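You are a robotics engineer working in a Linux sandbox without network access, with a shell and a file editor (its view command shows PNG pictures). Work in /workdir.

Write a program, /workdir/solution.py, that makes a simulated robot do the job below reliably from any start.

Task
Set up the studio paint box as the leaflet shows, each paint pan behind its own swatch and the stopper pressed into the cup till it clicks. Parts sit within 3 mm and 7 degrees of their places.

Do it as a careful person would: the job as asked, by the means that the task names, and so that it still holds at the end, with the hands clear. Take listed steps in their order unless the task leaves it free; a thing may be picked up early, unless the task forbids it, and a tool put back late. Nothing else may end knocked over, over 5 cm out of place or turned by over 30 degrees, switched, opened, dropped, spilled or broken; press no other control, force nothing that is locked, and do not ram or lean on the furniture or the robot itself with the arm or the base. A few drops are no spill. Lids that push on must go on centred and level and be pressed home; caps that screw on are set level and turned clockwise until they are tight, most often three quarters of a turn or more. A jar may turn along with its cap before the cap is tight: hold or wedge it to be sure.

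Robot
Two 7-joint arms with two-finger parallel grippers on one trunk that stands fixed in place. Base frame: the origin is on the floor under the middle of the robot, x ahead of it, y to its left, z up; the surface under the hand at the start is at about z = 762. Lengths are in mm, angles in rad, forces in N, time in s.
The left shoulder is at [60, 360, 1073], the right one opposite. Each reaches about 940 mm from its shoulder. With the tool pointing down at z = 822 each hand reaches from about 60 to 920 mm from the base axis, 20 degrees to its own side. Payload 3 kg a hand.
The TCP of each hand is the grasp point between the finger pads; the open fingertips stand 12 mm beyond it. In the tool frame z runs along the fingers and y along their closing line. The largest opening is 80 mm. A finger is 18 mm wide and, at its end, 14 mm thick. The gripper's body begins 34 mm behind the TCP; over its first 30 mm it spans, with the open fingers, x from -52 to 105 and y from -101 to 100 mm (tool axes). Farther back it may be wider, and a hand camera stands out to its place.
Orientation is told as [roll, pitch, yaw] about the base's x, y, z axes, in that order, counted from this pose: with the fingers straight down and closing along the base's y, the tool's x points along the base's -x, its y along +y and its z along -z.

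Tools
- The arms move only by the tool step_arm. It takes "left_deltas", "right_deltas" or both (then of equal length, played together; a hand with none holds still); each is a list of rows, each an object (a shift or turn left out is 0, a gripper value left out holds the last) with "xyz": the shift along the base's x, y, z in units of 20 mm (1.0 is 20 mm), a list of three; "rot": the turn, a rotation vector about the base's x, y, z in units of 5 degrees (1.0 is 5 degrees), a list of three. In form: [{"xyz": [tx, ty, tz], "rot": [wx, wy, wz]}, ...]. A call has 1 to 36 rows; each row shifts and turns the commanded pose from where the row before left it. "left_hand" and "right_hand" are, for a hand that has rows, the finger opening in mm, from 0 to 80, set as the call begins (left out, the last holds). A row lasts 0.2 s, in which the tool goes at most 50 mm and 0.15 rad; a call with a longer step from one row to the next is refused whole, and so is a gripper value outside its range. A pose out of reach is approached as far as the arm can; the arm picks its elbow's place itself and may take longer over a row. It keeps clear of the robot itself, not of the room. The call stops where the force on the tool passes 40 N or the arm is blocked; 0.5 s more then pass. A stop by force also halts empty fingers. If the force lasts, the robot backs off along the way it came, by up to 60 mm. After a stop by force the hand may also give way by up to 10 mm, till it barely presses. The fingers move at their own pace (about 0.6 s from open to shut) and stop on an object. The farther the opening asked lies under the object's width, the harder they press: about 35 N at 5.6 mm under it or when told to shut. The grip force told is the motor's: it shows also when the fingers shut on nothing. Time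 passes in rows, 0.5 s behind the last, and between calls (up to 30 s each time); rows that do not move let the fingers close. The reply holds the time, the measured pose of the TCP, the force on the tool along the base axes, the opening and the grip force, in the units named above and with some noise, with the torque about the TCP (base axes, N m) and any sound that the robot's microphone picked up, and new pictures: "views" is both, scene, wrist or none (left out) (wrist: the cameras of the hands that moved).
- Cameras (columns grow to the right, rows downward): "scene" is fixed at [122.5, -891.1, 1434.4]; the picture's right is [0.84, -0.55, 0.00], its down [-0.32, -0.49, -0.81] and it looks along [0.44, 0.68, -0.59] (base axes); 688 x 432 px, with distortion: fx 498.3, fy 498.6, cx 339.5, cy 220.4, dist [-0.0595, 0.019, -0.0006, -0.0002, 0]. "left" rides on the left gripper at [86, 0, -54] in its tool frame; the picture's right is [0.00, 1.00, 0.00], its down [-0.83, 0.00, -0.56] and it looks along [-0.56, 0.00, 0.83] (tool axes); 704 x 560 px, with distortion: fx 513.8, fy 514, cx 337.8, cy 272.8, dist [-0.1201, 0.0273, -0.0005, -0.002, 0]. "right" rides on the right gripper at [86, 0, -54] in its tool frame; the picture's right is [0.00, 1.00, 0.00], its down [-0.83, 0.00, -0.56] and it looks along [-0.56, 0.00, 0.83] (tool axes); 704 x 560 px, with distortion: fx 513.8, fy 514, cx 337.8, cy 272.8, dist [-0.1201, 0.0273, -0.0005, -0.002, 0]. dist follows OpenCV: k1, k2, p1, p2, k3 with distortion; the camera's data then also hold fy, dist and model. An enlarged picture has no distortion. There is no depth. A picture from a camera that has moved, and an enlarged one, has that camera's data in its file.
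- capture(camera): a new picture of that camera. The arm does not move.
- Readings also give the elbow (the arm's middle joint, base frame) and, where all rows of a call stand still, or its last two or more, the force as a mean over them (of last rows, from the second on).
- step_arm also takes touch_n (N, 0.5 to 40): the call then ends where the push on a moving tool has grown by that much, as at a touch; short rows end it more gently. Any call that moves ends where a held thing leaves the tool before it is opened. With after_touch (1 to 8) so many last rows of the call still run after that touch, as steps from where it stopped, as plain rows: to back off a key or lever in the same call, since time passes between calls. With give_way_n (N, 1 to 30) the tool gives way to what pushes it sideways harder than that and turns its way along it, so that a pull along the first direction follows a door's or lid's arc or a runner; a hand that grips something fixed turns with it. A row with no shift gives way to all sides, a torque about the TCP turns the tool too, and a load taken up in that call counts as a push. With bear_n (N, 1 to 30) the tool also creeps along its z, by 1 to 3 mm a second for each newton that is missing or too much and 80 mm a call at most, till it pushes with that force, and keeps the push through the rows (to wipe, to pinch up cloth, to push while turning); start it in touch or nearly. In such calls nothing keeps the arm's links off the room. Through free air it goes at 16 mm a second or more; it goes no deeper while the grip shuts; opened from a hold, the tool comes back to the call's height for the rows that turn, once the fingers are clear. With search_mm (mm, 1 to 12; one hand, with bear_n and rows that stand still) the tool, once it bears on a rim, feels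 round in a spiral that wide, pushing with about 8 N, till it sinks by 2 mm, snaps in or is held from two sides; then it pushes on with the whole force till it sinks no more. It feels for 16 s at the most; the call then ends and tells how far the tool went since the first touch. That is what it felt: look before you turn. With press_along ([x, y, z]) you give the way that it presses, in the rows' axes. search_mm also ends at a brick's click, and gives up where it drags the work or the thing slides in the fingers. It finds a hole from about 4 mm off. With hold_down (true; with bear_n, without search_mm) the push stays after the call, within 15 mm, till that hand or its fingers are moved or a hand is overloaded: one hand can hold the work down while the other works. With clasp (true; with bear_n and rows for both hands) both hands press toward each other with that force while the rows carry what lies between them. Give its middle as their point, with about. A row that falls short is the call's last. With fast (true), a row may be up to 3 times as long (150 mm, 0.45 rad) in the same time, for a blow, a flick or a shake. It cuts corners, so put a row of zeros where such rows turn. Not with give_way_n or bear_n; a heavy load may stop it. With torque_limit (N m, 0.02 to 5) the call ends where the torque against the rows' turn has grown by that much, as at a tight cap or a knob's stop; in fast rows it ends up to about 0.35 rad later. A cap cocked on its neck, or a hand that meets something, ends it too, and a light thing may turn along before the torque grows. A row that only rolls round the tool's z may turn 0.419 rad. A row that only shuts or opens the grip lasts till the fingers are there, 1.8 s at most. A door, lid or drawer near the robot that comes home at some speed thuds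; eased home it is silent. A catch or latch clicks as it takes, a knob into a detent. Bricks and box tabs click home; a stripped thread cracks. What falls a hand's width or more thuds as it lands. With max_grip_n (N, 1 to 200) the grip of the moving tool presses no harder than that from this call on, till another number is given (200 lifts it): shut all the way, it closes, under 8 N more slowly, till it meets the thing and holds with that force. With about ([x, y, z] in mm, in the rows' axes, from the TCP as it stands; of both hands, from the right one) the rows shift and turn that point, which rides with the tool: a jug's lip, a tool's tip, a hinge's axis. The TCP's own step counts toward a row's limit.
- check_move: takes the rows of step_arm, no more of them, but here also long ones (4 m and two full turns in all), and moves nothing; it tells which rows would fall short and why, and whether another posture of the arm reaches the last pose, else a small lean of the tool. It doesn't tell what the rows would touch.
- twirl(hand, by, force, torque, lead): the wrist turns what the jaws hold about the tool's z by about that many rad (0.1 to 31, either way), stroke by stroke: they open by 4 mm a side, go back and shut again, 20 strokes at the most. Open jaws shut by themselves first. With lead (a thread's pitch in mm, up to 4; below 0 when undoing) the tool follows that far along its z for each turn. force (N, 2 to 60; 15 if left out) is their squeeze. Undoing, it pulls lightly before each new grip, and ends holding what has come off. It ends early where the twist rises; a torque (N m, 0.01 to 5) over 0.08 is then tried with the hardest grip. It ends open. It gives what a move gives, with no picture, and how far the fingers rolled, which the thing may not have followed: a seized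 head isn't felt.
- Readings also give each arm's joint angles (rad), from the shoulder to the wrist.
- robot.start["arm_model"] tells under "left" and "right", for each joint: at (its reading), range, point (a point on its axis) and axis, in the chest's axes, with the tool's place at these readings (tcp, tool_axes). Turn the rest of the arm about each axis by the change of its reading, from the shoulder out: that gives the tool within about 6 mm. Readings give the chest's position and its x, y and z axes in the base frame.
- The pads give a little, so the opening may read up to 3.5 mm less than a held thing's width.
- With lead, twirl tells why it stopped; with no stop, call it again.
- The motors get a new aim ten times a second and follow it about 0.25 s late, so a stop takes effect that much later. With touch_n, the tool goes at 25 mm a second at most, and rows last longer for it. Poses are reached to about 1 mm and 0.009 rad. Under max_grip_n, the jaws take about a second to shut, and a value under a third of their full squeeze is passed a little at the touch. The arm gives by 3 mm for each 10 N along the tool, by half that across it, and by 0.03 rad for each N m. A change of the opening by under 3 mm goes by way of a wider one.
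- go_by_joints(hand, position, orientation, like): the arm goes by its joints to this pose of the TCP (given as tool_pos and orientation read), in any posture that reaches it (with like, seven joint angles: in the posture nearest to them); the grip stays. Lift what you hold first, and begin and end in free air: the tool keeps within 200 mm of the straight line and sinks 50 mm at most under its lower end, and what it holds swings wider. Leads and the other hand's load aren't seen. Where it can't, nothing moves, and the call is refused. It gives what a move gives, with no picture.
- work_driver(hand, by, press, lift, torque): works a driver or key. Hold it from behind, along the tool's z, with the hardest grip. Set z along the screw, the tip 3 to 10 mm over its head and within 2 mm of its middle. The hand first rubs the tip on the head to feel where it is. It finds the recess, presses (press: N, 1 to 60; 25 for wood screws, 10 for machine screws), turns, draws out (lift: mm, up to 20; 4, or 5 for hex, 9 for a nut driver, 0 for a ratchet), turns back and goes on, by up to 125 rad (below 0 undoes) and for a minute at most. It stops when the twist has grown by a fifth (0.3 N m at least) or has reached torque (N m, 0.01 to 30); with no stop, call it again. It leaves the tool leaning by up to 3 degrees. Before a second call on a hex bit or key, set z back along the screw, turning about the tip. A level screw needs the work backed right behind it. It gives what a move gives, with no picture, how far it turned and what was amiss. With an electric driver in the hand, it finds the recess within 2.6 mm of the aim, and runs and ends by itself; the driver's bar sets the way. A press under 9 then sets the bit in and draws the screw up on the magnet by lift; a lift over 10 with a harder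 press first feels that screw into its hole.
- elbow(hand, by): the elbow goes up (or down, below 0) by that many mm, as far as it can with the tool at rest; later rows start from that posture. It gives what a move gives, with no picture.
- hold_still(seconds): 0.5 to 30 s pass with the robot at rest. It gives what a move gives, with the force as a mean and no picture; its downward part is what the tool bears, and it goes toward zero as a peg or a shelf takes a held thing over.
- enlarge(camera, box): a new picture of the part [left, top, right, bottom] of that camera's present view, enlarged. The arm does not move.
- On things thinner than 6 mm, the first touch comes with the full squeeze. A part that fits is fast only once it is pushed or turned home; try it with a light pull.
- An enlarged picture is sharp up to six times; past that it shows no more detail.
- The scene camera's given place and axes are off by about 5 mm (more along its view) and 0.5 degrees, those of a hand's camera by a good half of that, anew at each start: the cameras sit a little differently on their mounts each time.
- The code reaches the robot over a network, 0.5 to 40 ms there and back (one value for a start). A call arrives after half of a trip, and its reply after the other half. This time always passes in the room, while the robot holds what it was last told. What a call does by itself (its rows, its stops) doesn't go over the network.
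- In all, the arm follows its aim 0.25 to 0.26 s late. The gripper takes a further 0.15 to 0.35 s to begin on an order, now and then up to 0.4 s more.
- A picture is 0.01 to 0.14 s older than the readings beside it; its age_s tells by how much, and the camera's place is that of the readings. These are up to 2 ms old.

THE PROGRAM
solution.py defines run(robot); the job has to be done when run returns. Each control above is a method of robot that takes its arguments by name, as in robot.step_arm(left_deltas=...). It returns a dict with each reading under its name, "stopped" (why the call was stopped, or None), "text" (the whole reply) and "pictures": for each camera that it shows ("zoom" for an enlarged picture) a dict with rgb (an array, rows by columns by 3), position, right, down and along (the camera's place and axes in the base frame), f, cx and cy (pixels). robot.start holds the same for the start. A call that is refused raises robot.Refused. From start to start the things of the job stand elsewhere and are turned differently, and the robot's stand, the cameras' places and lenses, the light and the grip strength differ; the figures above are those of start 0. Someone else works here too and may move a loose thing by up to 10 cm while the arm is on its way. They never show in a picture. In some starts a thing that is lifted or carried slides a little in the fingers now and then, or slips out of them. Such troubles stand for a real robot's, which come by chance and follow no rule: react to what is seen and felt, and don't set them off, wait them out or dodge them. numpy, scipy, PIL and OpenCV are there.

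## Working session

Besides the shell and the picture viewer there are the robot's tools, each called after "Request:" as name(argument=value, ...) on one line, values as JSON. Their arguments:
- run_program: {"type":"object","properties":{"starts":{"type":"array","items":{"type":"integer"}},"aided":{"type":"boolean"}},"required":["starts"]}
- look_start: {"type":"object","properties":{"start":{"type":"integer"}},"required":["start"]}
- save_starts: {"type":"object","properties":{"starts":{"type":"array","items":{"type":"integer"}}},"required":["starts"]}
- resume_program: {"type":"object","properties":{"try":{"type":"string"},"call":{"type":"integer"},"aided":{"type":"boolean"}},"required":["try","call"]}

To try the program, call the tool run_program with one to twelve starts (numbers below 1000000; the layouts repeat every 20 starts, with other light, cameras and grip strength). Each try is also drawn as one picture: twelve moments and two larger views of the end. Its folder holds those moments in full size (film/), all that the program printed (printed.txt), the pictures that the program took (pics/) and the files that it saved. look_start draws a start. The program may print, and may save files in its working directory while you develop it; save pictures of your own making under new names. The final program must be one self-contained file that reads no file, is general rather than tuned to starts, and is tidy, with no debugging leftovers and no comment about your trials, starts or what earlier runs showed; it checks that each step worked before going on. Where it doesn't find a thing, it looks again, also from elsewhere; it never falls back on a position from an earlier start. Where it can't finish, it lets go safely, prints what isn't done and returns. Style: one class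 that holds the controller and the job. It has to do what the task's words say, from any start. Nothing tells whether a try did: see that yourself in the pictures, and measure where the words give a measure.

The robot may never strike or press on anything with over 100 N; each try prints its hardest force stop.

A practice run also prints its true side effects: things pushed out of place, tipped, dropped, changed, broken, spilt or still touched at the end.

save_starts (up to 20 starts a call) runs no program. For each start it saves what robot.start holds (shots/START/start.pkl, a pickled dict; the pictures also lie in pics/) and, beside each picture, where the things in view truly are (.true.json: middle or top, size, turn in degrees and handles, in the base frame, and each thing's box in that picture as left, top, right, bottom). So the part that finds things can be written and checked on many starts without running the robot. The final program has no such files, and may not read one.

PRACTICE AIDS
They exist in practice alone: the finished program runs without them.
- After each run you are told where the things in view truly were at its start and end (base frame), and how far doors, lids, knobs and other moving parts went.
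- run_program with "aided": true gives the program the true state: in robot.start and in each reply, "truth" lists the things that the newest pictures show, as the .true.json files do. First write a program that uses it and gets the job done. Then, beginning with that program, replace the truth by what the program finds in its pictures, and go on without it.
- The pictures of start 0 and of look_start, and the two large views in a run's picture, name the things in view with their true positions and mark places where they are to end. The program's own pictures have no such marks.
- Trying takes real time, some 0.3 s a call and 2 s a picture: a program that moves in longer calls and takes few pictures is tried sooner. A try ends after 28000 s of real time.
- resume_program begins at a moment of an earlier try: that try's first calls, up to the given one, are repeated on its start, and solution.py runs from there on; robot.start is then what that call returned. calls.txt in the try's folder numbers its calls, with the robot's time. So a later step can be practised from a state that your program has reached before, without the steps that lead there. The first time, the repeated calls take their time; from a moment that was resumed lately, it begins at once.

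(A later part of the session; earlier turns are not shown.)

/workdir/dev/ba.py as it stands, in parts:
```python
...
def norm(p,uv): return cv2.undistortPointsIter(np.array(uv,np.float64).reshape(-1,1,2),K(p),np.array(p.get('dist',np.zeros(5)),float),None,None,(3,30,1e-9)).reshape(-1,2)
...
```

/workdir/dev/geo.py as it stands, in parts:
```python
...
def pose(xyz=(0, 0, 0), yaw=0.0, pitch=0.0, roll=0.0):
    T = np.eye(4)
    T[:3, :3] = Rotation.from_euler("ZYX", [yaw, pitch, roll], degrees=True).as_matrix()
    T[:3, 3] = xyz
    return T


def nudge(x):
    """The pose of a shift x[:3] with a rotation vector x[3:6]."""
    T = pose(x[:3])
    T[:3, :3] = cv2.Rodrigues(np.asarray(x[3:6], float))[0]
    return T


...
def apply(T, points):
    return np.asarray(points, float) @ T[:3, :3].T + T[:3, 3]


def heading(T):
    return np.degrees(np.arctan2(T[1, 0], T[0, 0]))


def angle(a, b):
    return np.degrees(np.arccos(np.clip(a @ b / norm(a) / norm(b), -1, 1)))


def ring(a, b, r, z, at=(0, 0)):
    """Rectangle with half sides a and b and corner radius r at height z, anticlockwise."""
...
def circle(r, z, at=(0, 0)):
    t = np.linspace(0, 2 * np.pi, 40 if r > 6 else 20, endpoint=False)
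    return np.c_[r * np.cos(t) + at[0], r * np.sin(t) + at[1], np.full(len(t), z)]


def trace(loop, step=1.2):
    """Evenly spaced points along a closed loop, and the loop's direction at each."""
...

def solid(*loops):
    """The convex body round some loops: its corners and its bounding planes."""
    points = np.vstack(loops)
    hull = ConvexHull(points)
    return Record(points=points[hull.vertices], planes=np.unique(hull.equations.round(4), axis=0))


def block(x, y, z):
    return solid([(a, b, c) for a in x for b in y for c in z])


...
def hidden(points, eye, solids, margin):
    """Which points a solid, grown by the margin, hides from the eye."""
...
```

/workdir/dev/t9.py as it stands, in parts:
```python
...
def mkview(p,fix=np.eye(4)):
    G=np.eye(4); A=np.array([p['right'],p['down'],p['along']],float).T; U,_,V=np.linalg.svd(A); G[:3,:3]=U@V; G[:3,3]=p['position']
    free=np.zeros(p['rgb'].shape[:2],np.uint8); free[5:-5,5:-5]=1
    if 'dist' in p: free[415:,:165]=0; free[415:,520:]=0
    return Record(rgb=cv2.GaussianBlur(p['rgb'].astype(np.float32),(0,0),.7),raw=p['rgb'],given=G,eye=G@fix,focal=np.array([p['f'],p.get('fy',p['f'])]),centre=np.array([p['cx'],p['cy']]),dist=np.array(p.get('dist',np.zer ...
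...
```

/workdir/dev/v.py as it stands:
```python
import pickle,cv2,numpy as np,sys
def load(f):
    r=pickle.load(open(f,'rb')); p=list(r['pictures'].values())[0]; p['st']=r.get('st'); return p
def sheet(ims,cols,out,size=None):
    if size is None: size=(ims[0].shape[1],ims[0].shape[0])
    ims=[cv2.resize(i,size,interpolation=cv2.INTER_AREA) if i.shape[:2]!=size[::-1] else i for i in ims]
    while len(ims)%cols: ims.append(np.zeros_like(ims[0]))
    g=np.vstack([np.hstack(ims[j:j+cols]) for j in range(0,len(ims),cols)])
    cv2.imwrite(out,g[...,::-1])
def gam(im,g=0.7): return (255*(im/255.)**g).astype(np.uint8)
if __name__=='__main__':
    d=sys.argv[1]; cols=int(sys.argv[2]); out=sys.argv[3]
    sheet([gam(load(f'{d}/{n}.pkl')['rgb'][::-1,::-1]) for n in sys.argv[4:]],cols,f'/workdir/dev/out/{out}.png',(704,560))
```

View /workdir/dev/out/a.png

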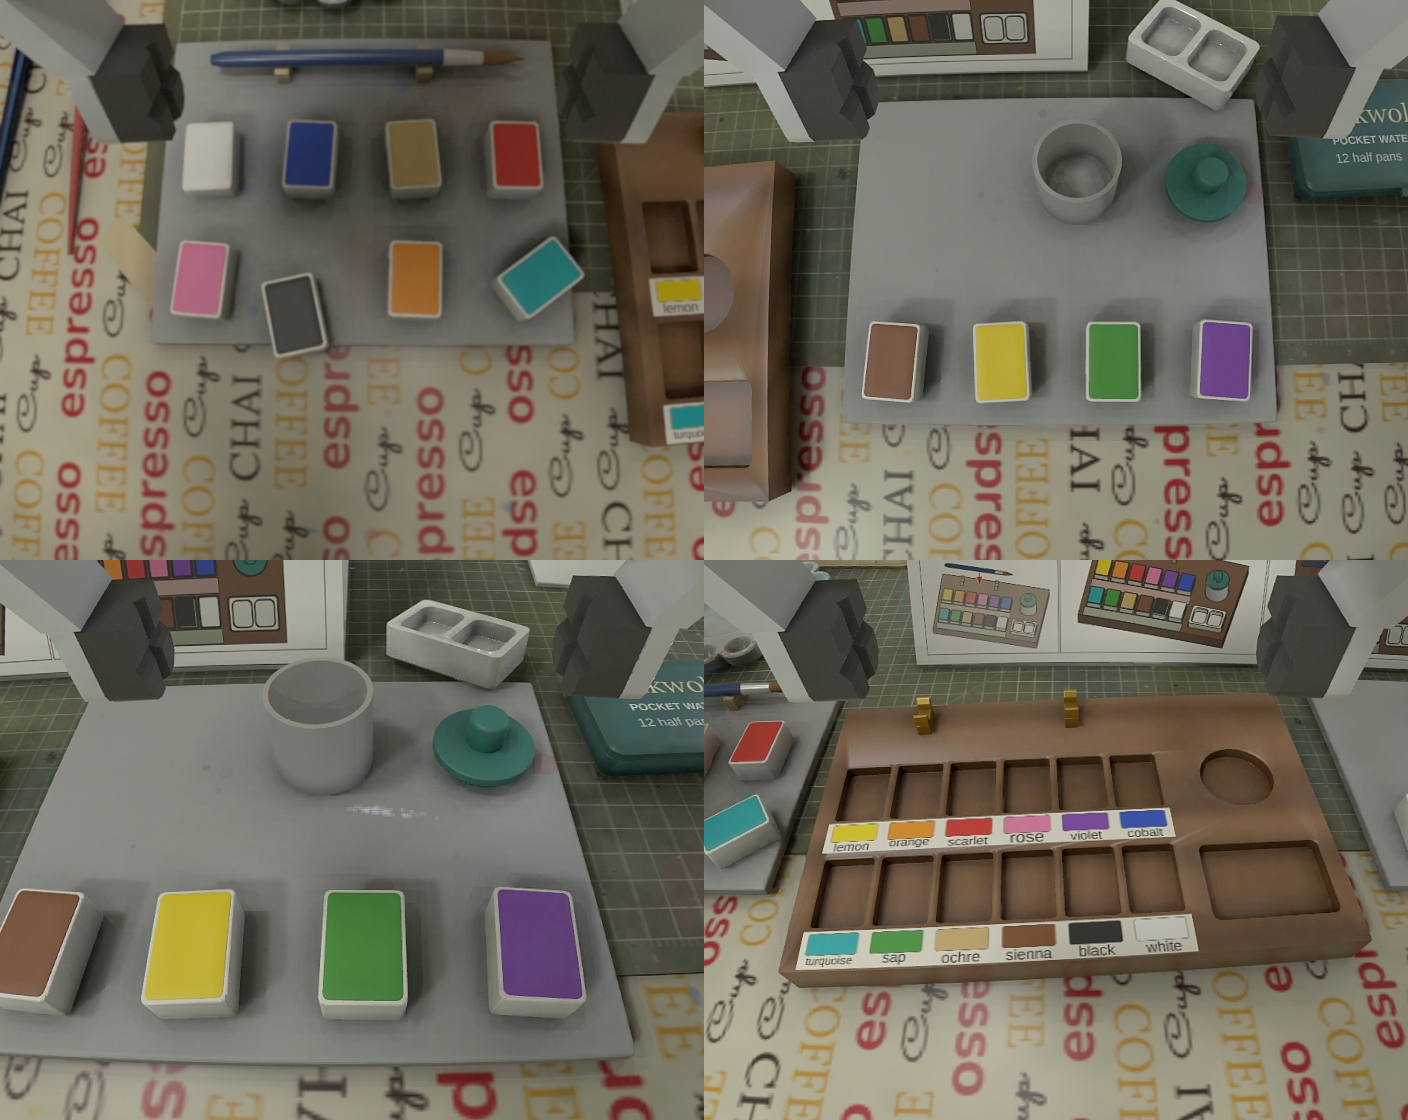

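View /workdir/dev/out/b.png

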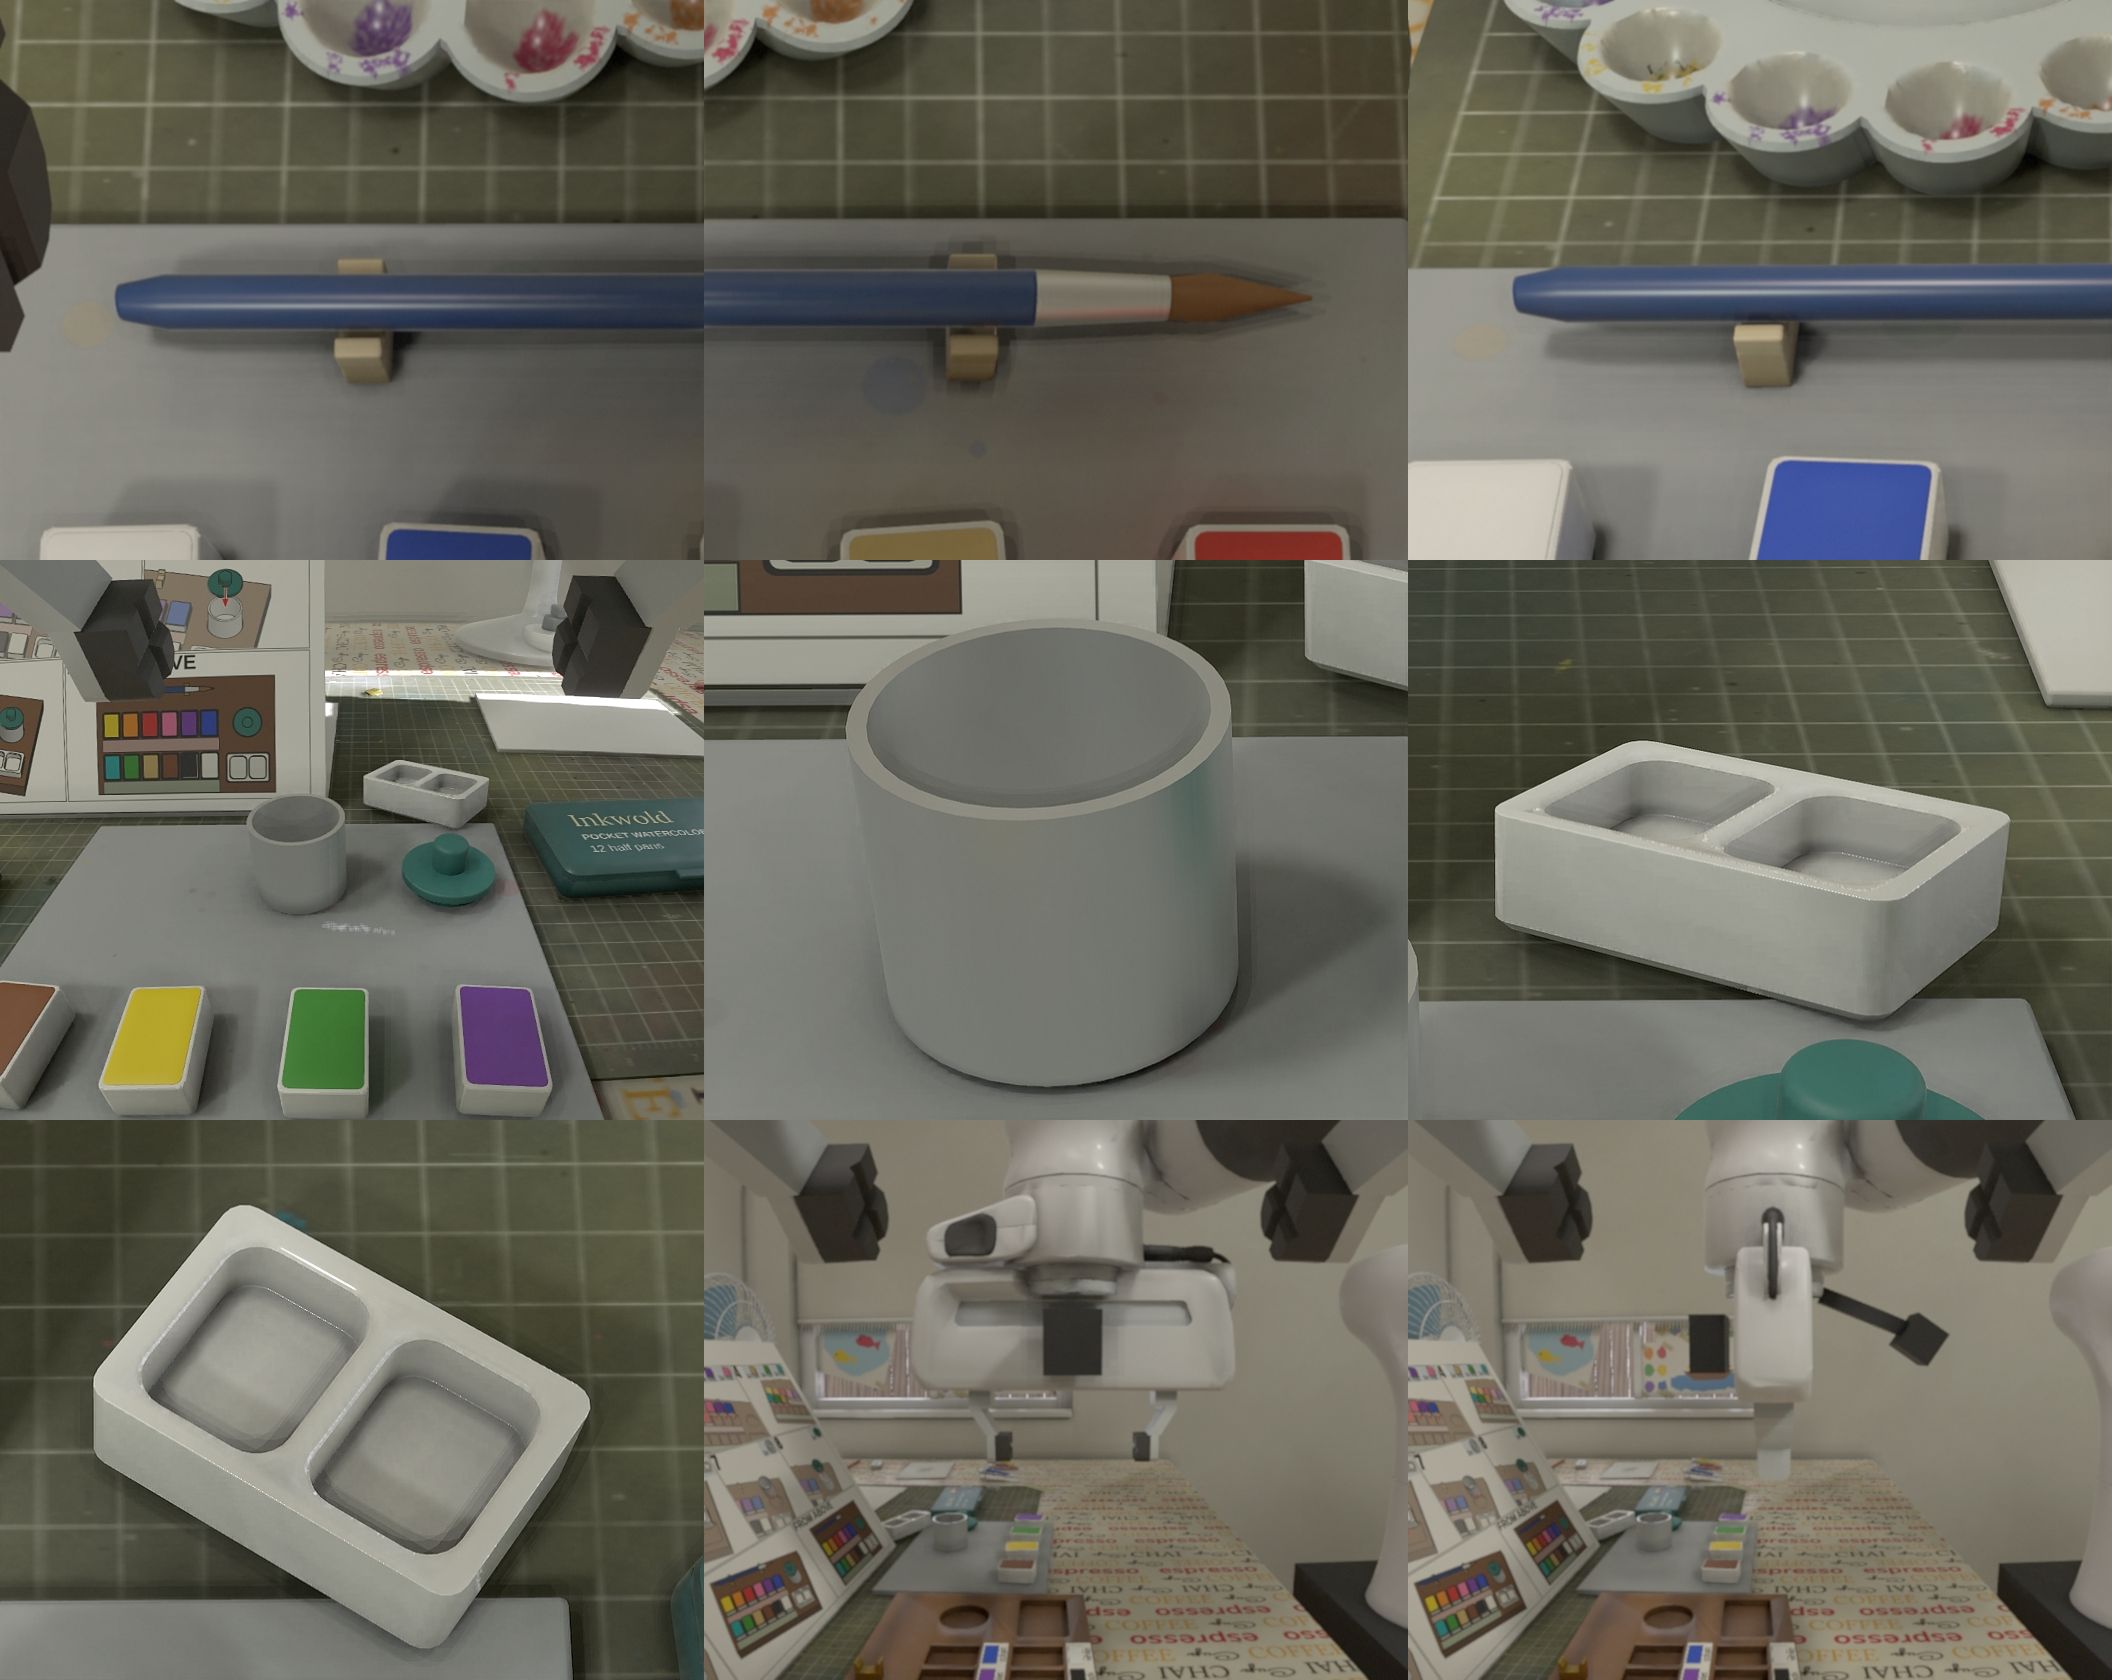

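```bash
mkdir -p /workdir/src; cd /workdir/src; cp ../dev/geo.py geo.py
cat > vis.py <<'E'


# ---------------------------------------------------------------- vision
# A view is a picture with its camera. An edge's contrast is 1 where it gets whiter outward,
# -1 where it gets darker outward and 0 where either may be.

def project(view, points, eye=None):
    """Pixel places of points of the base frame."""
    q = apply(inv(view.eye if eye is None else eye), points)
    depth = np.maximum(q[..., 2], 1.0)
    x, y = (q[..., 0] / depth).clip(-1.5, 1.5), (q[..., 1] / depth).clip(-1.5, 1.5)
    k1, k2, p1, p2, k3 = view.dist
    r = x * x + y * y
    gain = 1 + r * (k1 + r * (k2 + r * k3))
    return np.stack([x * gain + 2 * p1 * x * y + p2 * (r + 2 * x * x),
                     y * gain + 2 * p2 * x * y + p1 * (r + 2 * y * y)], -1) * view.focal + view.centre


def sample(image, uv):
    values = cv2.remap(image, uv.reshape(-1, *uv.shape[-2:]).astype(np.float32), None, cv2.INTER_LINEAR,
                       borderMode=cv2.BORDER_REPLICATE)
    return values.reshape(uv.shape[:-1] + image.shape[2:])


def in_sight(view, uv):
    """Which pixel places lie in the picture and beside the fingers."""
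    return sample(view.free, uv) > 0.99


def colour_at(view, points):
    return np.median(sample(view.rgb, project(view, points)), 0)


def colour_gap(a, b):
    """How unlike two colours are; hue counts for more than brightness."""
    ratio = np.log((a + 10) / (b + 10))
    return np.hypot(norm(ratio - ratio.mean()), 0.4 * ratio.mean())


def sightings(shape, view, level, count):
    """Poses, standing at the given level, at which the top of a shape matches the picture best."""
    z = level + shape.outline[0][0, 2]
    eye, ray = view.eye[:3, 3], view.eye[:3, 2]
    distance = (z - eye[2]) / ray[2]
    ticks = np.arange(-0.85 * distance, 0.85 * distance, shape.grain)
    grid = np.dstack([*np.meshgrid(ticks, ticks), np.zeros((len(ticks),) * 2)]) + eye + distance * ray
    uv = project(view, grid)
    blur = max(0.1, 0.4 * shape.grain * view.focal[0] / distance)
    plan = sample(cv2.GaussianBlur(view.rgb, (0, 0), blur), uv)
    slope = (cv2.Sobel(plan, -1, 1, 0) + 1j * cv2.Sobel(plan, -1, 0, 1)) / 8
    field = (slope ** 2).mean(2) / ((abs(slope) ** 2).mean(2) + 2.0 ** 2) * in_sight(view, uv)
    fields = [cv2.GaussianBlur(part.astype(np.float32), (0, 0), 0.6) for part in (field.real, field.imag)]
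    half = int(norm(shape.outline[0][:, :2], axis=1).max() / shape.grain) + 2
    best, best_yaw = np.zeros(field.shape), np.zeros(field.shape)
    for yaw in shape.yaws:
        points, along = (apply(pose(yaw=yaw), column) for column in shape.outline[:2])
        i, j = np.rint(points[:, :2] / shape.grain).astype(int).T + half
        kernel = np.zeros((2 * half + 1,) * 2, complex)
        np.add.at(kernel, (j, i), (along[:, 1] - 1j * along[:, 0]) ** 2 / len(points))
        score = sum(cv2.filter2D(f, -1, k, borderType=cv2.BORDER_CONSTANT)
                    for f, k in zip(fields, (kernel.real, kernel.imag)))
        best_yaw[score > best], best = yaw, np.maximum(best, score)
    j, i = np.nonzero((best == cv2.dilate(best, np.ones((9, 9)))) & (best > 0.2))
    return [pose((*grid[j[k], i[k], :2], level), best_yaw[j[k], i[k]]) for k in np.argsort(-best[j, i])[:count]]


def model_edges(shape, T, view, others):
    """The visible edge points of a shape in its own frame, their directions and their contrasts."""
    edges = [shape.marks] if shape.marks else []
    for s in shape.solids if shape.silhouette is not None else []:
        q = apply(inv(view.eye) @ T, s.points)
        corners = cv2.convexHull((q[:, :2] / q[:, 2:]).astype(np.float32), None, True, False)[:, 0]
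        edges.append(marks((s.points[corners], shape.silhouette)))
    points, along, contrast = (np.concatenate(column) for column in zip(*edges))
    eye = view.eye[:3, 3]
    keep = in_sight(view, project(view, apply(T, points)))
    keep &= ~hidden(points, apply(inv(T), eye), shape.solids, -0.25)
    keep &= ~hidden(apply(T, points), eye, view.fingers + list(others), 0.3)
    return points[keep], along[keep], contrast[keep], keep.mean()


def find_edges(shape, T, view, others, reach):
    """For each visible edge point of a shape, the picture's best edge within reach mm of it."""
    points, along, contrast, share = model_edges(shape, T, view, others)
    if len(points) < 30:
        return None
    uv = project(view, apply(T, points))
    tangent = project(view, apply(T, points + 0.1 * along)) - uv
    tangent /= norm(tangent, axis=1, keepdims=True) + 1e-9
    normal = np.c_[-tangent[:, 1], tangent[:, 0]]
    scale = view.focal[0] / np.median(apply(inv(view.eye) @ T, points)[:, 2])
    span = max(reach * scale, 1.5)
    s = np.arange(-np.ceil(span) - 2, np.ceil(span) + 2.1, 0.5)
    line = uv[:, None] + s[:, None] * normal[:, None]
    profile = np.mean([sample(view.rgb, line + k * tangent[:, None]) for k in (-1.5, 0, 1.5)], 0)
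    slope, s = profile[:, 4:] - profile[:, :-4], s[2:-2]
    white = profile.min(2)
    strength = np.where(contrast[:, None] == 0, norm(slope, axis=2) / np.sqrt(3),
                        contrast[:, None] * (white[:, 4:] - white[:, :-4]))
    peak = (strength[:, 1:-1] >= strength[:, :-2]) & (strength[:, 1:-1] > strength[:, 2:])
    merit = np.sqrt(strength[:, 1:-1].clip(0)) * peak * np.exp(-0.5 * (s[1:-1] / span) ** 2)
    row, k = np.arange(len(uv)), merit.argmax(1) + 1
    before, top, after = (strength[row, k + i] for i in (-1, 0, 1))
    offset = s[k] + (0.25 * (before - after) / np.minimum(before - 2 * top + after, -1e-6)).clip(-0.5, 0.5)
    weight = (merit.max(1) > 0) * ((top - 2.0) / 8.0).clip(0, 1)
    return Record(points=points, uv=uv + offset[:, None] * normal, normal=normal, weight=weight,
                  scale=scale, share=share)


def misfit(edges, T, view, eye=None):
    """How far, in mm, the shape's edge points lie from the edges found for them."""
    return ((project(view, apply(T, edges.points), eye) - edges.uv) * edges.normal).sum(1) / edges.scale


def solve(residual, weight, spread, soft, x):
    """Robust least squares; each unknown is expected within its spread of 0."""
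    spread = np.asarray(spread, float)
    r = residual(x)
    J = np.array([(residual(x + step) - r) * 1e3 for step in np.diag(spread) * 1e-3]).T
    y = np.zeros(len(x))
    for _ in range(6):
        w = weight / (1 + ((r + J @ y) / soft) ** 2) / 0.5 ** 2
        y = np.linalg.solve(J.T @ (J * w[:, None]) + np.eye(len(x)), -J.T @ (w * r) - x / spread)
    return x + y * spread


def refine(shape, guess, view, others=(), spread=(8, 8, 8, 0.03, 0.03, 0.15), reaches=(3, 2, 1.2, 0.8, 0.6)):
    """Fit a shape to the edges in a picture: its pose, the share of its edges in sight, and of those that agree."""
    x = np.zeros(6)
    for reach in reaches:
        edges = find_edges(shape, guess @ nudge(x), view, others, reach)
        if edges is None:
            return Record(pose=guess, share=0.0, score=0.0)
        x = solve(lambda x: misfit(edges, guess @ nudge(x), view), edges.weight, spread, reach / 3, x)
    T = guess @ nudge(x)
    agree = (edges.weight > 0.1) & (abs(misfit(edges, T, view)) < max(0.35, 0.8 / edges.scale))
    return Record(pose=T, share=edges.share, score=agree.mean())
E
python3 - <<'E'
s=open('geo.py').read()
s=s.replace('''def solid(*loops):''','''def marks(*loops):
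    """Edge points, directions and contrasts of loops given as (loop, contrast)."""
    traced = [(*trace(loop), contrast) for loop, contrast in loops]
    return (np.vstack([points for points, _, _ in traced]), np.vstack([along for _, along, _ in traced]),
            np.concatenate([np.full(len(points), contrast) for points, _, contrast in traced]))


def solid(*loops):''')
open('geo.py','w').write(s)
E
cat > shapes.py <<'E'


# ---------------------------------------------------------------- the things

POCKETS = [(-116 + 31 * i, v) for v in (18, -46) for i in range(6)]
SWATCHES = [ring(12.5, 5.6, 1, 0.4, (u, v - 28.65)) for u, v in POCKETS]
STRIPS = [ring(93, 9.5, 0, 0.4, (-38.5, v - 31.45)) for v in (18, -46)]
LABELS = marks(*[(loop, -1) for loop in STRIPS], *[(loop, 1) for loop in SWATCHES[:-1]])
BOX = Record(solids=[block((-140, 140), (-88, 88), (-25, 0))], marks=LABELS, silhouette=None,
             outline=LABELS, grain=2.0, yaws=np.arange(-150, -30, 2.0))

PAN = Record(solids=[solid(ring(18, 12, 1, 0), ring(19, 13, 2, 1), ring(19, 13, 2, 17))],
             marks=marks((ring(17.8, 11.8, 1.5, 17), 1)), silhouette=-1,
             outline=marks((ring(18.3, 12.3, 2, 17), 0)), grain=1.2, yaws=np.arange(0, 180, 6.0),
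             face=circle(8, 17))
PALE_PAN = Record(**{**vars(PAN), "marks": marks((ring(19, 13, 2, 17), -1))})
WELLS = [(ring(12.5, 16.6, 5.5, 18, (x, 0)), 1) for x in (-14.75, 14.75)]
DISH_TOP = marks((ring(32, 21, 4, 18), -1), *WELLS)
DISH = Record(solids=[solid(ring(30.5, 19.5, 2.5, 0), ring(32, 21, 4, 1.5), ring(32, 21, 4, 18))],
              marks=DISH_TOP, silhouette=-1, outline=DISH_TOP, grain=1.8, yaws=np.arange(0, 180, 5.0),
              face=ring(29.5, 19, 4, 18))
CUP_RIM = marks((circle(21, 38), -1), (circle(18.8, 38), 1))
CUP = Record(solids=[solid(circle(19.8, 0), circle(21, 1.2), circle(21, 38))],
             marks=CUP_RIM, silhouette=-1, outline=CUP_RIM, grain=1.0, yaws=[0], face=circle(20, 38))
STOPPER = Record(solids=[solid(circle(17, 0), circle(18, 1), circle(18, 7)),
                         solid(circle(21.5, 7), circle(21.5, 10.5), circle(20.8, 11.2)),
                         solid(circle(8, 11), circle(8, 23.5), circle(7, 24.5))],
                 marks=None, silhouette=0, outline=marks((circle(21.5, 9), 0)), grain=1.5, yaws=[0],
                 face=circle(15, 11.2))
BRUSH_PROFILE = [(-88, 2.8), (-80, 4.5), (40, 4.5), (62, 3.7), (69, 3.7), (88, 0.3)]
BRUSH = Record(solids=[solid(*[circle(r, x)[:, [2, 0, 1]] for x, r in BRUSH_PROFILE[a:b]])
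                       for a, b in ((0, 3), (2, 4), (3, 6))],
               marks=None, silhouette=0, grain=1.8, yaws=np.arange(0, 180, 2.0),
               outline=marks((np.array([(x, -r, 0) for x, r in BRUSH_PROFILE]
                                       + [(x, r, 0) for x, r in BRUSH_PROFILE[::-1]]), 0)),
               face=np.linspace((-78, 0, 0), (36, 0, 0), 20))
E
cat > ../dev/lib.py <<'E'
import sys,time,json,pickle; sys.path.insert(0,'/workdir/dev')
exec(''.join(open(f'/workdir/src/{n}.py').read() for n in ('geo','vis','shapes')))
from v import *
np.set_printoptions(suppress=True,linewidth=200,precision=2)
def mkview(p,fix=np.eye(4)):
    G=np.eye(4); A=np.array([p['right'],p['down'],p['along']],float).T; U,_,V=np.linalg.svd(A); G[:3,:3]=U@V; G[:3,3]=p['position']
    free=np.zeros(p['rgb'].shape[:2],np.float32); free[5:-5,5:-5]=1
    if 'dist' in p: free[415:,:165]=0; free[415:,520:]=0
    return Record(rgb=cv2.GaussianBlur(p['rgb'].astype(np.float32),(0,0),.7),raw=p['rgb'],given=G,eye=G@fix,focal=np.array([p['f'],p.get('fy',p['f'])]),centre=np.array([p['cx'],p['cy']]),dist=np.array(p.get('dist',np.zeros(5)),float),free=free,fingers=[])
def draw(view,items,g=.7):
    im=np.ascontiguousarray(gam(view.raw,g)[::-1,::-1]); H,W=im.shape[:2]
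    for it in items:
        shape,T=it[:2]
        P,_,c,_=model_edges(shape,T,view,[])
        if len(P)==0: continue
        uv=[W-1,H-1]-project(view,apply(T,P))
        for (u,v),k in zip(uv,c): cv2.circle(im,(int(round(u*16)),int(round(v*16))),9,(255,0,0) if k<=0 else (255,255,0),-1,cv2.LINE_AA,4)
        if len(it)>2: cv2.putText(im,it[2],(int(uv[:,0].min()),int(uv[:,1].min())-2),0,.45,(0,255,255),1,cv2.LINE_AA)
    return im
fixr=np.load('/workdir/dev/out/fixr.npy'); fixl=nudge([-0.06,0.11,2.82,-1.07e-3,4.97e-3,-5.59e-3])
E
cd ../dev; cat > t11.py <<'E'
from lib import *
ims=[]
for n,f in (('tray0',fixl),('tray1',fixr),('tray1b',fixr),('box0',fixr)):
    v=mkview(load(f'../runs/002_start0/{n}.pkl'),f); items=[]
    for name,sh,lev,c in (('pan',PAN,770,12),('pale',PALE_PAN,770,12),('dish',DISH,770,2),('cup',CUP,770,2),('stop',STOPPER,770,3),('brush',BRUSH,782,2),('box',BOX,786,1)):
        t=time.time(); S=sightings(sh,v,lev,c); t1=time.time()
        if name=='brush': S+=[T@pose(yaw=180) for T in S]
        R=[refine(sh,T,v) for T in S]
        print(n,name,'%.2f %.2f'%(t1-t,time.time()-t1))
        for r in R:
            if r.score>.4: print('    ',r.pose[:3,3],round(heading(r.pose),1),round(angle(r.pose[:3,2],np.array([0,0,1.])),1),round(r.score,2),round(r.share,2),colour_at(v,apply(r.pose,sh.face)).round() if name!='box' else '')
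            if r.score>.55 and name!='pale': items.append((sh,r.pose,'%s %.2f'%(name,r.score)))
    ims.append(draw(v,items))
sheet(ims,2,'out/a.png')
E
python3 t11.py
```

```text
tray0 pan 0.78 0.45
     [510.36 174.59 762.25] 175.1 1.5 0.87 1.0 [147.  70.  91.]
     [511.52  64.82 763.27] -1.1 3.2 0.88 1.0 [116.  62.  19.]
     [512.01   1.34 763.86] 126.8 1.6 0.94 1.0 [17. 76. 72.]
     [577.42  10.54 763.85] 0.6 0.3 0.88 0.96 [85. 18. 12.]
     [577.27  64.98 763.71] 5.0 0.9 0.91 1.0 [69. 54. 26.]
     [491.94 126.13 763.99] 12.8 1.7 0.93 1.0 [40. 38. 35.]
     [577.26 120.89 762.45] -2.5 1.9 0.77 1.0 [15. 23. 57.]
     [526.76 -54.67 789.33] 5.0 3.9 0.52 0.95 [38. 24. 13.]
     [496.87 -67.87 777.91] 92.4 2.4 0.45 0.61 [121. 105.  21.]
tray0 pale 0.82 0.44
     [575.64 174.17 765.14] 1.7 0.7 0.82 1.0 [155. 149. 136.]
     [509.83 173.51 766.54] 174.7 3.1 0.85 1.0 [146.  70.  91.]
     [511.22  64.93 766.87] -1.0 5.4 0.88 1.0 [116.  62.  19.]
     [511.15   2.14 767.65] 126.5 1.4 0.94 1.0 [17. 76. 72.]
     [575.67  11.5  768.29] 0.1 2.1 0.9 0.91 [85. 18. 12.]
     [574.37  65.28 769.96] 4.4 2.2 0.79 1.0 [69. 54. 26.]
     [491.79 125.87 767.8 ] 12.8 4.0 0.97 1.0 [40. 38. 35.]
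     [575.26 120.4  767.58] -2.3 3.5 0.88 1.0 [15. 23. 57.]
     [505.84 -90.96 734.44] 94.3 3.7 0.85 0.71 [125. 105.  22.]
     [504.82 -81.81 734.85] 94.2 2.1 0.47 0.97 [124. 105.  80.]
tray0 dish 0.76 0.12
tray0 cup 0.11 0.09
tray0 stop 0.07 0.15
tray0 brush 1.37 0.16
     [642.58  96.26 768.7 ] 90.8 0.9 0.57 0.95 [38. 39. 51.]
     [633.97  88.52 781.36] -89.3 0.7 0.78 0.95 [41. 46. 59.]
     [492.62 196.03 796.2 ] -179.8 0.5 0.51 0.91 [114. 100.  71.]
tray0 box 1.14 0.08
tray1 pan 0.80 0.62
     [ 507.95 -553.82  769.64] 174.8 0.7 0.99 1.0 [ 73.  39. 102.]
     [ 508.63 -443.81  769.05] 2.7 3.5 1.0 1.0 [159. 139.  30.]
     [ 508.28 -499.38  770.08] -1.0 0.7 1.0 1.0 [41. 93. 33.]
     [ 508.68 -390.63  769.26] 175.8 0.3 0.96 1.0 [87. 58. 43.]
     [ 685.55 -534.66  770.52] 143.0 3.7 0.44 0.95 [90. 90. 83.]
     [ 664.9  -557.71  781.05] 143.9 3.5 0.48 0.81 [80. 82. 75.]
     [ 709.23 -398.14  748.38] 90.3 1.3 0.51 1.0 [29. 25. 21.]
     [ 709.37 -390.21  748.24] 90.2 1.2 0.48 1.0 [32. 25. 21.]
     [ 683.1  -443.05  775.58] 90.5 3.1 0.52 1.0 [98. 98. 86.]
     [ 570.32 -604.64  747.77] 90.0 4.1 0.49 1.0 [43. 44. 33.]
tray1 pale 0.93 0.48
     [ 507.99 -553.68  770.43] 174.9 1.2 0.98 1.0 [ 73.  39. 102.]
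     [ 508.48 -443.93  770.86] 2.8 4.1 1.0 1.0 [159. 139.  30.]
     [ 508.26 -499.44  771.4 ] -1.1 1.5 1.0 1.0 [41. 93. 33.]
     [ 508.61 -390.79  770.  ] 176.0 0.3 0.95 1.0 [87. 58. 43.]
     [ 676.76 -534.44  783.58] 148.9 3.5 0.46 0.88 [89. 89. 83.]
     [ 665.02 -554.    783.56] 153.7 4.6 0.4 0.88 [77. 78. 72.]
     [ 682.57 -446.48  777.19] 90.2 7.4 0.48 1.0 [79. 79. 70.]
     [ 572.17 -611.49  747.5 ] 89.1 10.2 0.65 1.0 [44. 45. 33.]
     [ 478.79 -315.29  786.7 ] 2.6 4.7 0.85 0.65 [100.  81.  68.]
tray1 dish 0.66 0.11
     [ 680.54 -549.17  767.4 ] 55.4 7.0 0.87 0.79 [141. 140. 127.]
tray1 cup 0.11 0.11
     [ 602.57 -482.77  770.16] 2.0 1.3 0.82 1.0 [93. 91. 83.]
tray1 stop 0.07 0.15
     [ 600.82 -550.43  771.65] -0.4 0.2 0.9 0.64 [20. 45. 38.]
     [ 604.89 -482.92  760.6 ] -0.7 1.3 0.44 0.64 [51. 52. 48.]
tray1 brush 1.53 0.22
     [ 531.81 -332.21  789.86] 3.1 0.7 0.42 0.95 [31. 20. 10.]
     [ 531.63 -331.23  788.25] -177.0 0.6 0.45 0.98 [29. 19.  9.]
tray1 box 1.23 0.10
tray1b pan 0.84 0.61
     [ 508.39 -444.6   770.24] 2.6 0.5 0.99 1.0 [169. 147.  27.]
     [ 508.03 -553.45  769.82] 174.7 0.4 1.0 1.0 [63. 35. 85.]
     [ 508.09 -498.9   770.35] -1.2 0.4 1.0 1.0 [41. 93. 31.]
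     [ 508.89 -389.87  769.76] -4.4 0.5 0.91 0.71 [90. 56. 38.]
     [ 519.51 -585.93  773.64] -0.7 1.1 0.64 1.0 [46. 44. 34.]
     [ 553.02 -597.29  765.26] 87.3 6.4 0.7 1.0 [45. 45. 34.]
     [ 682.04 -536.47  771.07] 142.8 4.8 0.43 1.0 [78. 79. 72.]
tray1b pale 0.78 0.58
     [ 508.55 -444.54  769.88] 2.7 0.7 0.98 1.0 [169. 147.  27.]
     [ 508.11 -553.52  769.6 ] 174.8 0.9 1.0 1.0 [63. 35. 85.]
     [ 508.16 -498.92  770.11] -1.2 0.6 0.99 1.0 [41. 93. 31.]
     [ 509.   -389.77  769.49] -4.4 0.6 0.91 0.71 [90. 56. 38.]
     [ 632.45 -549.8   794.92] 144.0 6.9 0.53 1.0 [64. 63. 59.]
     [ 656.71 -542.48  767.  ] 65.4 2.6 0.43 1.0 [88. 90. 80.]
     [ 672.95 -534.09  773.71] 55.0 5.8 0.57 1.0 [74. 75. 68.]
     [ 533.58 -600.59  752.2 ] -0.3 0.5 0.68 1.0 [47. 46. 35.]
     [ 552.93 -598.25  765.38] 91.0 6.5 0.59 1.0 [43. 45. 33.]
     [ 676.45 -539.14  773.5 ] 144.0 6.1 0.47 1.0 [80. 81. 74.]
tray1b dish 0.31 0.21
tray1b cup 0.08 0.16
     [ 601.68 -482.37  770.63] 0.2 0.4 0.74 1.0 [107. 105.  94.]
tray1b stop 0.07 0.21
     [ 606.19 -552.34  766.64] -0.1 3.0 0.56 0.71 [28. 63. 55.]
     [ 626.04 -479.82  781.33] 2.2 0.7 0.5 0.71 [69. 71. 65.]
tray1b brush 1.41 0.26
     [ 477.54 -486.93  784.86] 89.7 0.3 0.43 0.95 [87. 90. 83.]
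     [ 477.7  -507.62  783.58] 89.7 0.3 0.43 0.95 [84. 84. 78.]
     [ 476.72 -487.29  789.15] -90.3 0.5 0.43 0.95 [ 99. 101.  94.]
     [ 476.32 -507.27  790.6 ] -90.3 0.2 0.41 0.94 [96. 98. 92.]
tray1b box 0.85 0.12
box0 pan 1.25 0.51
     [578.38  15.6  768.61] -0.2 0.8 0.83 1.0 [122.  29.  23.]
     [ 471.08 -135.23  762.16] 2.1 3.4 0.5 1.0 [79. 56. 38.]
     [538.51 -64.9  756.33] 3.1 1.4 0.43 1.0 [61. 42. 29.]
     [ 514.5  -218.4   795.45] 2.7 0.9 0.58 1.0 [50. 34. 22.]
     [545.89 -94.76 749.86] 3.5 2.2 0.41 1.0 [62. 44. 30.]
box0 pale 0.98 0.57
     [577.98  15.1  769.44] -1.6 3.2 0.78 1.0 [122.  29.  23.]
     [461.25 -77.38 772.41] 3.7 1.8 0.59 1.0 [78. 56. 40.]
     [ 463.95 -107.65  770.49] 3.0 0.4 0.58 1.0 [80. 58. 41.]
     [ 462.87 -198.53  777.88] 1.9 3.5 0.56 1.0 [72. 51. 34.]
     [ 462.53 -137.89  774.58] 3.4 3.6 0.65 1.0 [79. 56. 38.]
     [ 467.02 -223.48  773.62] 2.2 0.3 0.5 1.0 [73. 50. 32.]
     [ 457.89 -168.97  783.37] 2.9 5.3 0.75 1.0 [77. 54. 36.]
     [532.81 -70.52 762.66] 3.0 0.9 0.55 1.0 [63. 43. 29.]
     [ 531.46 -221.31  770.96] 2.8 3.1 0.61 1.0 [55. 37. 23.]
     [ 519.55 -195.37  782.31] 1.5 6.0 0.73 1.0 [57. 39. 25.]
     [ 529.72 -103.35  767.28] 3.1 1.7 0.63 1.0 [62. 44. 31.]
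     [ 518.34 -166.11  782.25] 2.7 5.7 0.72 1.0 [60. 41. 27.]
box0 dish 0.89 0.14
     [ 468.7  -149.94  777.45] 92.3 9.5 0.43 1.0 [82. 58. 38.]
box0 cup 0.12 0.11
box0 stop 0.07 0.15
     [ 546.08 -284.31  771.77] -0.1 2.6 0.59 0.72 [46. 30. 17.]
box0 brush 1.65 0.21
     [ 431.84 -139.7   768.19] 93.5 2.1 0.68 0.95 [58. 43. 28.]
     [ 684.41 -164.97  766.84] 91.4 1.5 0.5 0.95 [135. 134. 120.]
     [ 430.78 -144.46  771.41] -87.3 0.8 0.66 0.96 [62. 47. 31.]
     [ 695.05 -172.69  759.78] -92.5 1.8 0.71 0.98 [131. 130. 116.]
box0 box 1.25 0.14
     [ 518.87 -185.06  786.49] -87.3 1.2 0.97 1.0 
```

View /workdir/dev/out/a.png

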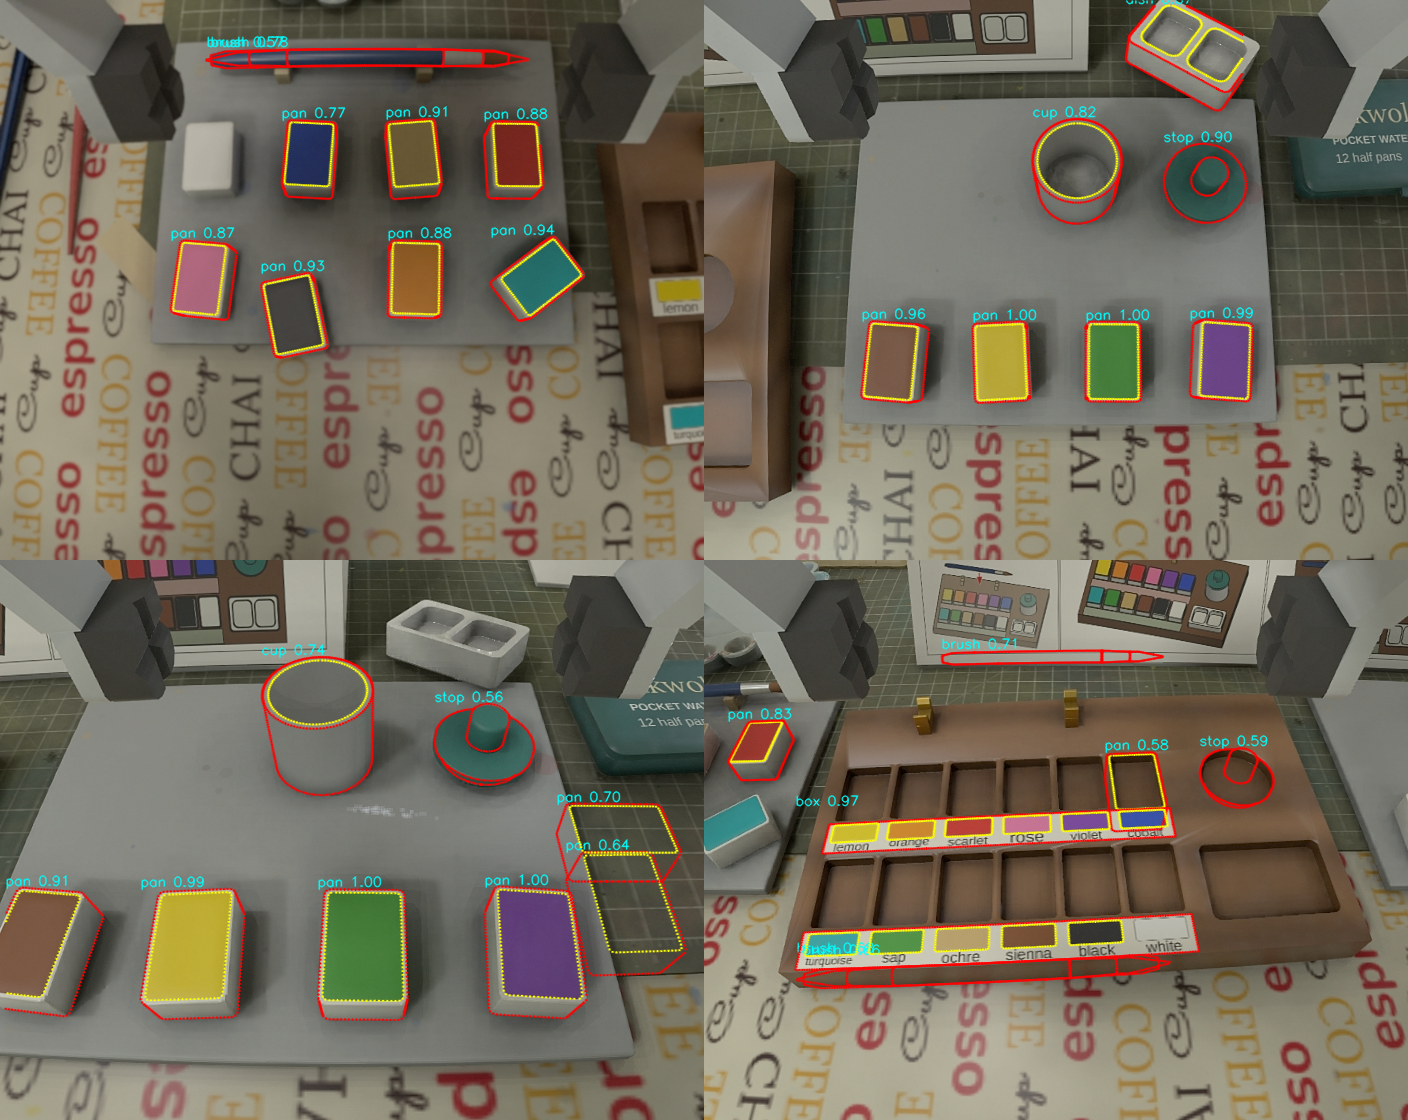

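```bash
cd /workdir/dev; df -h /workdir | tail -1; ls ../runs/005_start0/pics | head -8; cat > t12.py <<'E'
from lib import *
for n in ('held1','held1z','after','afterz','stopside'):
    p=load(f'../runs/005_start0/{n}.pkl'); print(n,p['position'],p['along'],p['right'],p['f'],p['cx'],p['cy'],p['rgb'].shape, list(p))
V=lambda r,n,f=fixr:mkview(load(f'../runs/{r}_start0/{n}.pkl'),f)
ims=[]
for r,n in (('005','stopside'),('003','stopz0'),('003','stopz1')):
    v=V(r,n); f=refine(STOPPER,pose((601,-550,770)),v); print(n,f.pose[:3,3],f.pose[:3,2],f.score,f.share); ims.append(draw(v,[(STOPPER,f.pose)]))
for r,n in (('003','cupz0'),('003','cupz1')):
    v=V(r,n); f=refine(CUP,pose((602,-483,770)),v); print(n,f.pose[:3,3],f.pose[:3,2],f.score,f.share); ims.append(draw(v,[(CUP,f.pose)]))
for r,n in (('003','dishz0'),('003','dishz1')):
    v=V(r,n); f=refine(DISH,pose((681,-549,767.5),55),v); print(n,f.pose[:3,3],f.pose[:3,2],f.score,f.share); ims.append(draw(v,[(DISH,f.pose)]))
for r,n in (('003','panz0'),('003','panz1'),('005','panside'),('005','pick'),('005','held0')):
    v=V(r,n); f=refine(PAN,pose((509,-499.5,770),-1),v); print(n,f.pose[:3,3],f.pose[:3,2],f.score,f.share); ims.append(draw(v,[(PAN,f.pose)]))
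for r,n in (('005','held1'),('005','held1z')):
    v=V(r,n); f=refine(PAN,pose((509,-499.5,830),-1),v); print(n,f.pose[:3,3],f.pose[:3,2],f.score,f.share)
sheet(ims[:9],3,'out/a.png',(704,560))
E
python3 t12.py; python3 v.py ../runs/002_start0 2 b leaf box1
```

```text
/dev/vda        252G  1.8G   80G   3% /
000_left.json
000_left.png
000_right.json
000_right.png
000_scene.json
000_scene.png
002_right.json
002_right.png
held1 [ 505.8 -584.5  907.4] [ 0.01  0.56 -0.83] [-1.    0.02 -0.  ] 513.8 337.8 272.8 (560, 704, 3) ['position', 'right', 'down', 'along', 'f', 'cx', 'cy', 'fy', 'dist', 'model', 'age_s', 'rgb', 'st']
held1z [ 505.8 -584.5  907.4] [ 0.01  0.56 -0.83] [-1.    0.02 -0.  ] 1084.7 351.0 -79.3 (563, 704, 3) ['position', 'right', 'down', 'along', 'f', 'cx', 'cy', 'age_s', 'rgb', 'st']
after [ 470.7 -188.2  923.3] [-0.01  0.56 -0.83] [-1.   -0.05 -0.02] 513.8 337.8 272.8 (560, 704, 3) ['position', 'right', 'down', 'along', 'f', 'cx', 'cy', 'fy', 'dist', 'model', 'age_s', 'rgb', 'st']
afterz [ 470.7 -188.2  923.3] [-0.01  0.56 -0.83] [-1.   -0.05 -0.02] 1392.6 345.1 323.8 (563, 704, 3) ['position', 'right', 'down', 'along', 'f', 'cx', 'cy', 'age_s', 'rgb', 'st']
stopside [ 346.  -547.9  845.4] [ 0.97  0.   -0.24] [-0.  1.  0.] 2278.1 368.6 280.5 (563, 704, 3) ['position', 'right', 'down', 'along', 'f', 'cx', 'cy', 'age_s', 'rgb', 'st']
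stopside [ 601.22 -549.72  770.77] [ 0. -0.  1.] 0.7442922374429224 0.7684210526315789
stopz0 [ 600.94 -549.84  770.93] [ 0. -0.  1.] 0.8317307692307693 0.7197231833910035
stopz1 [ 601.05 -550.14  770.59] [0. 0. 1.] 1.0 0.6350877192982456
cupz0 [ 601.68 -481.73  770.88] [-0. -0.  1.] 0.7742782152230971 1.0
cupz1 [ 601.45 -482.22  770.99] [-0.  0.  1.] 0.9762532981530343 1.0
dishz0 [ 680.46 -548.32  767.23] [ 0.13 -0.    0.99] 0.7755474452554745 1.0
dishz1 [ 680.09 -548.8   767.26] [0.13 0.   0.99] 0.9341864716636198 1.0
panz0 [ 508.62 -498.55  770.36] [-0.01  0.    1.  ] 1.0 1.0
panz1 [ 508.11 -498.82  770.38] [0. 0. 1.] 1.0 1.0
panside [ 510.47 -497.97  770.27] [-0.01 -0.01  1.  ] 0.9030837004405287 1.0
pick [ 507.74 -498.86  770.42] [ 0.01 -0.    1.  ] 0.9690265486725663 1.0
held0 [ 507.7  -499.22  770.79] [0. 0. 1.] 0.9911504424778761 1.0
held1 [ 507.3  -498.31  829.89] [ 0. -0.  1.] 0.7831858407079646 1.0
held1z [ 507.34 -498.2   829.87] [-0. -0.  1.] 0.8672566371681416 1.0
```

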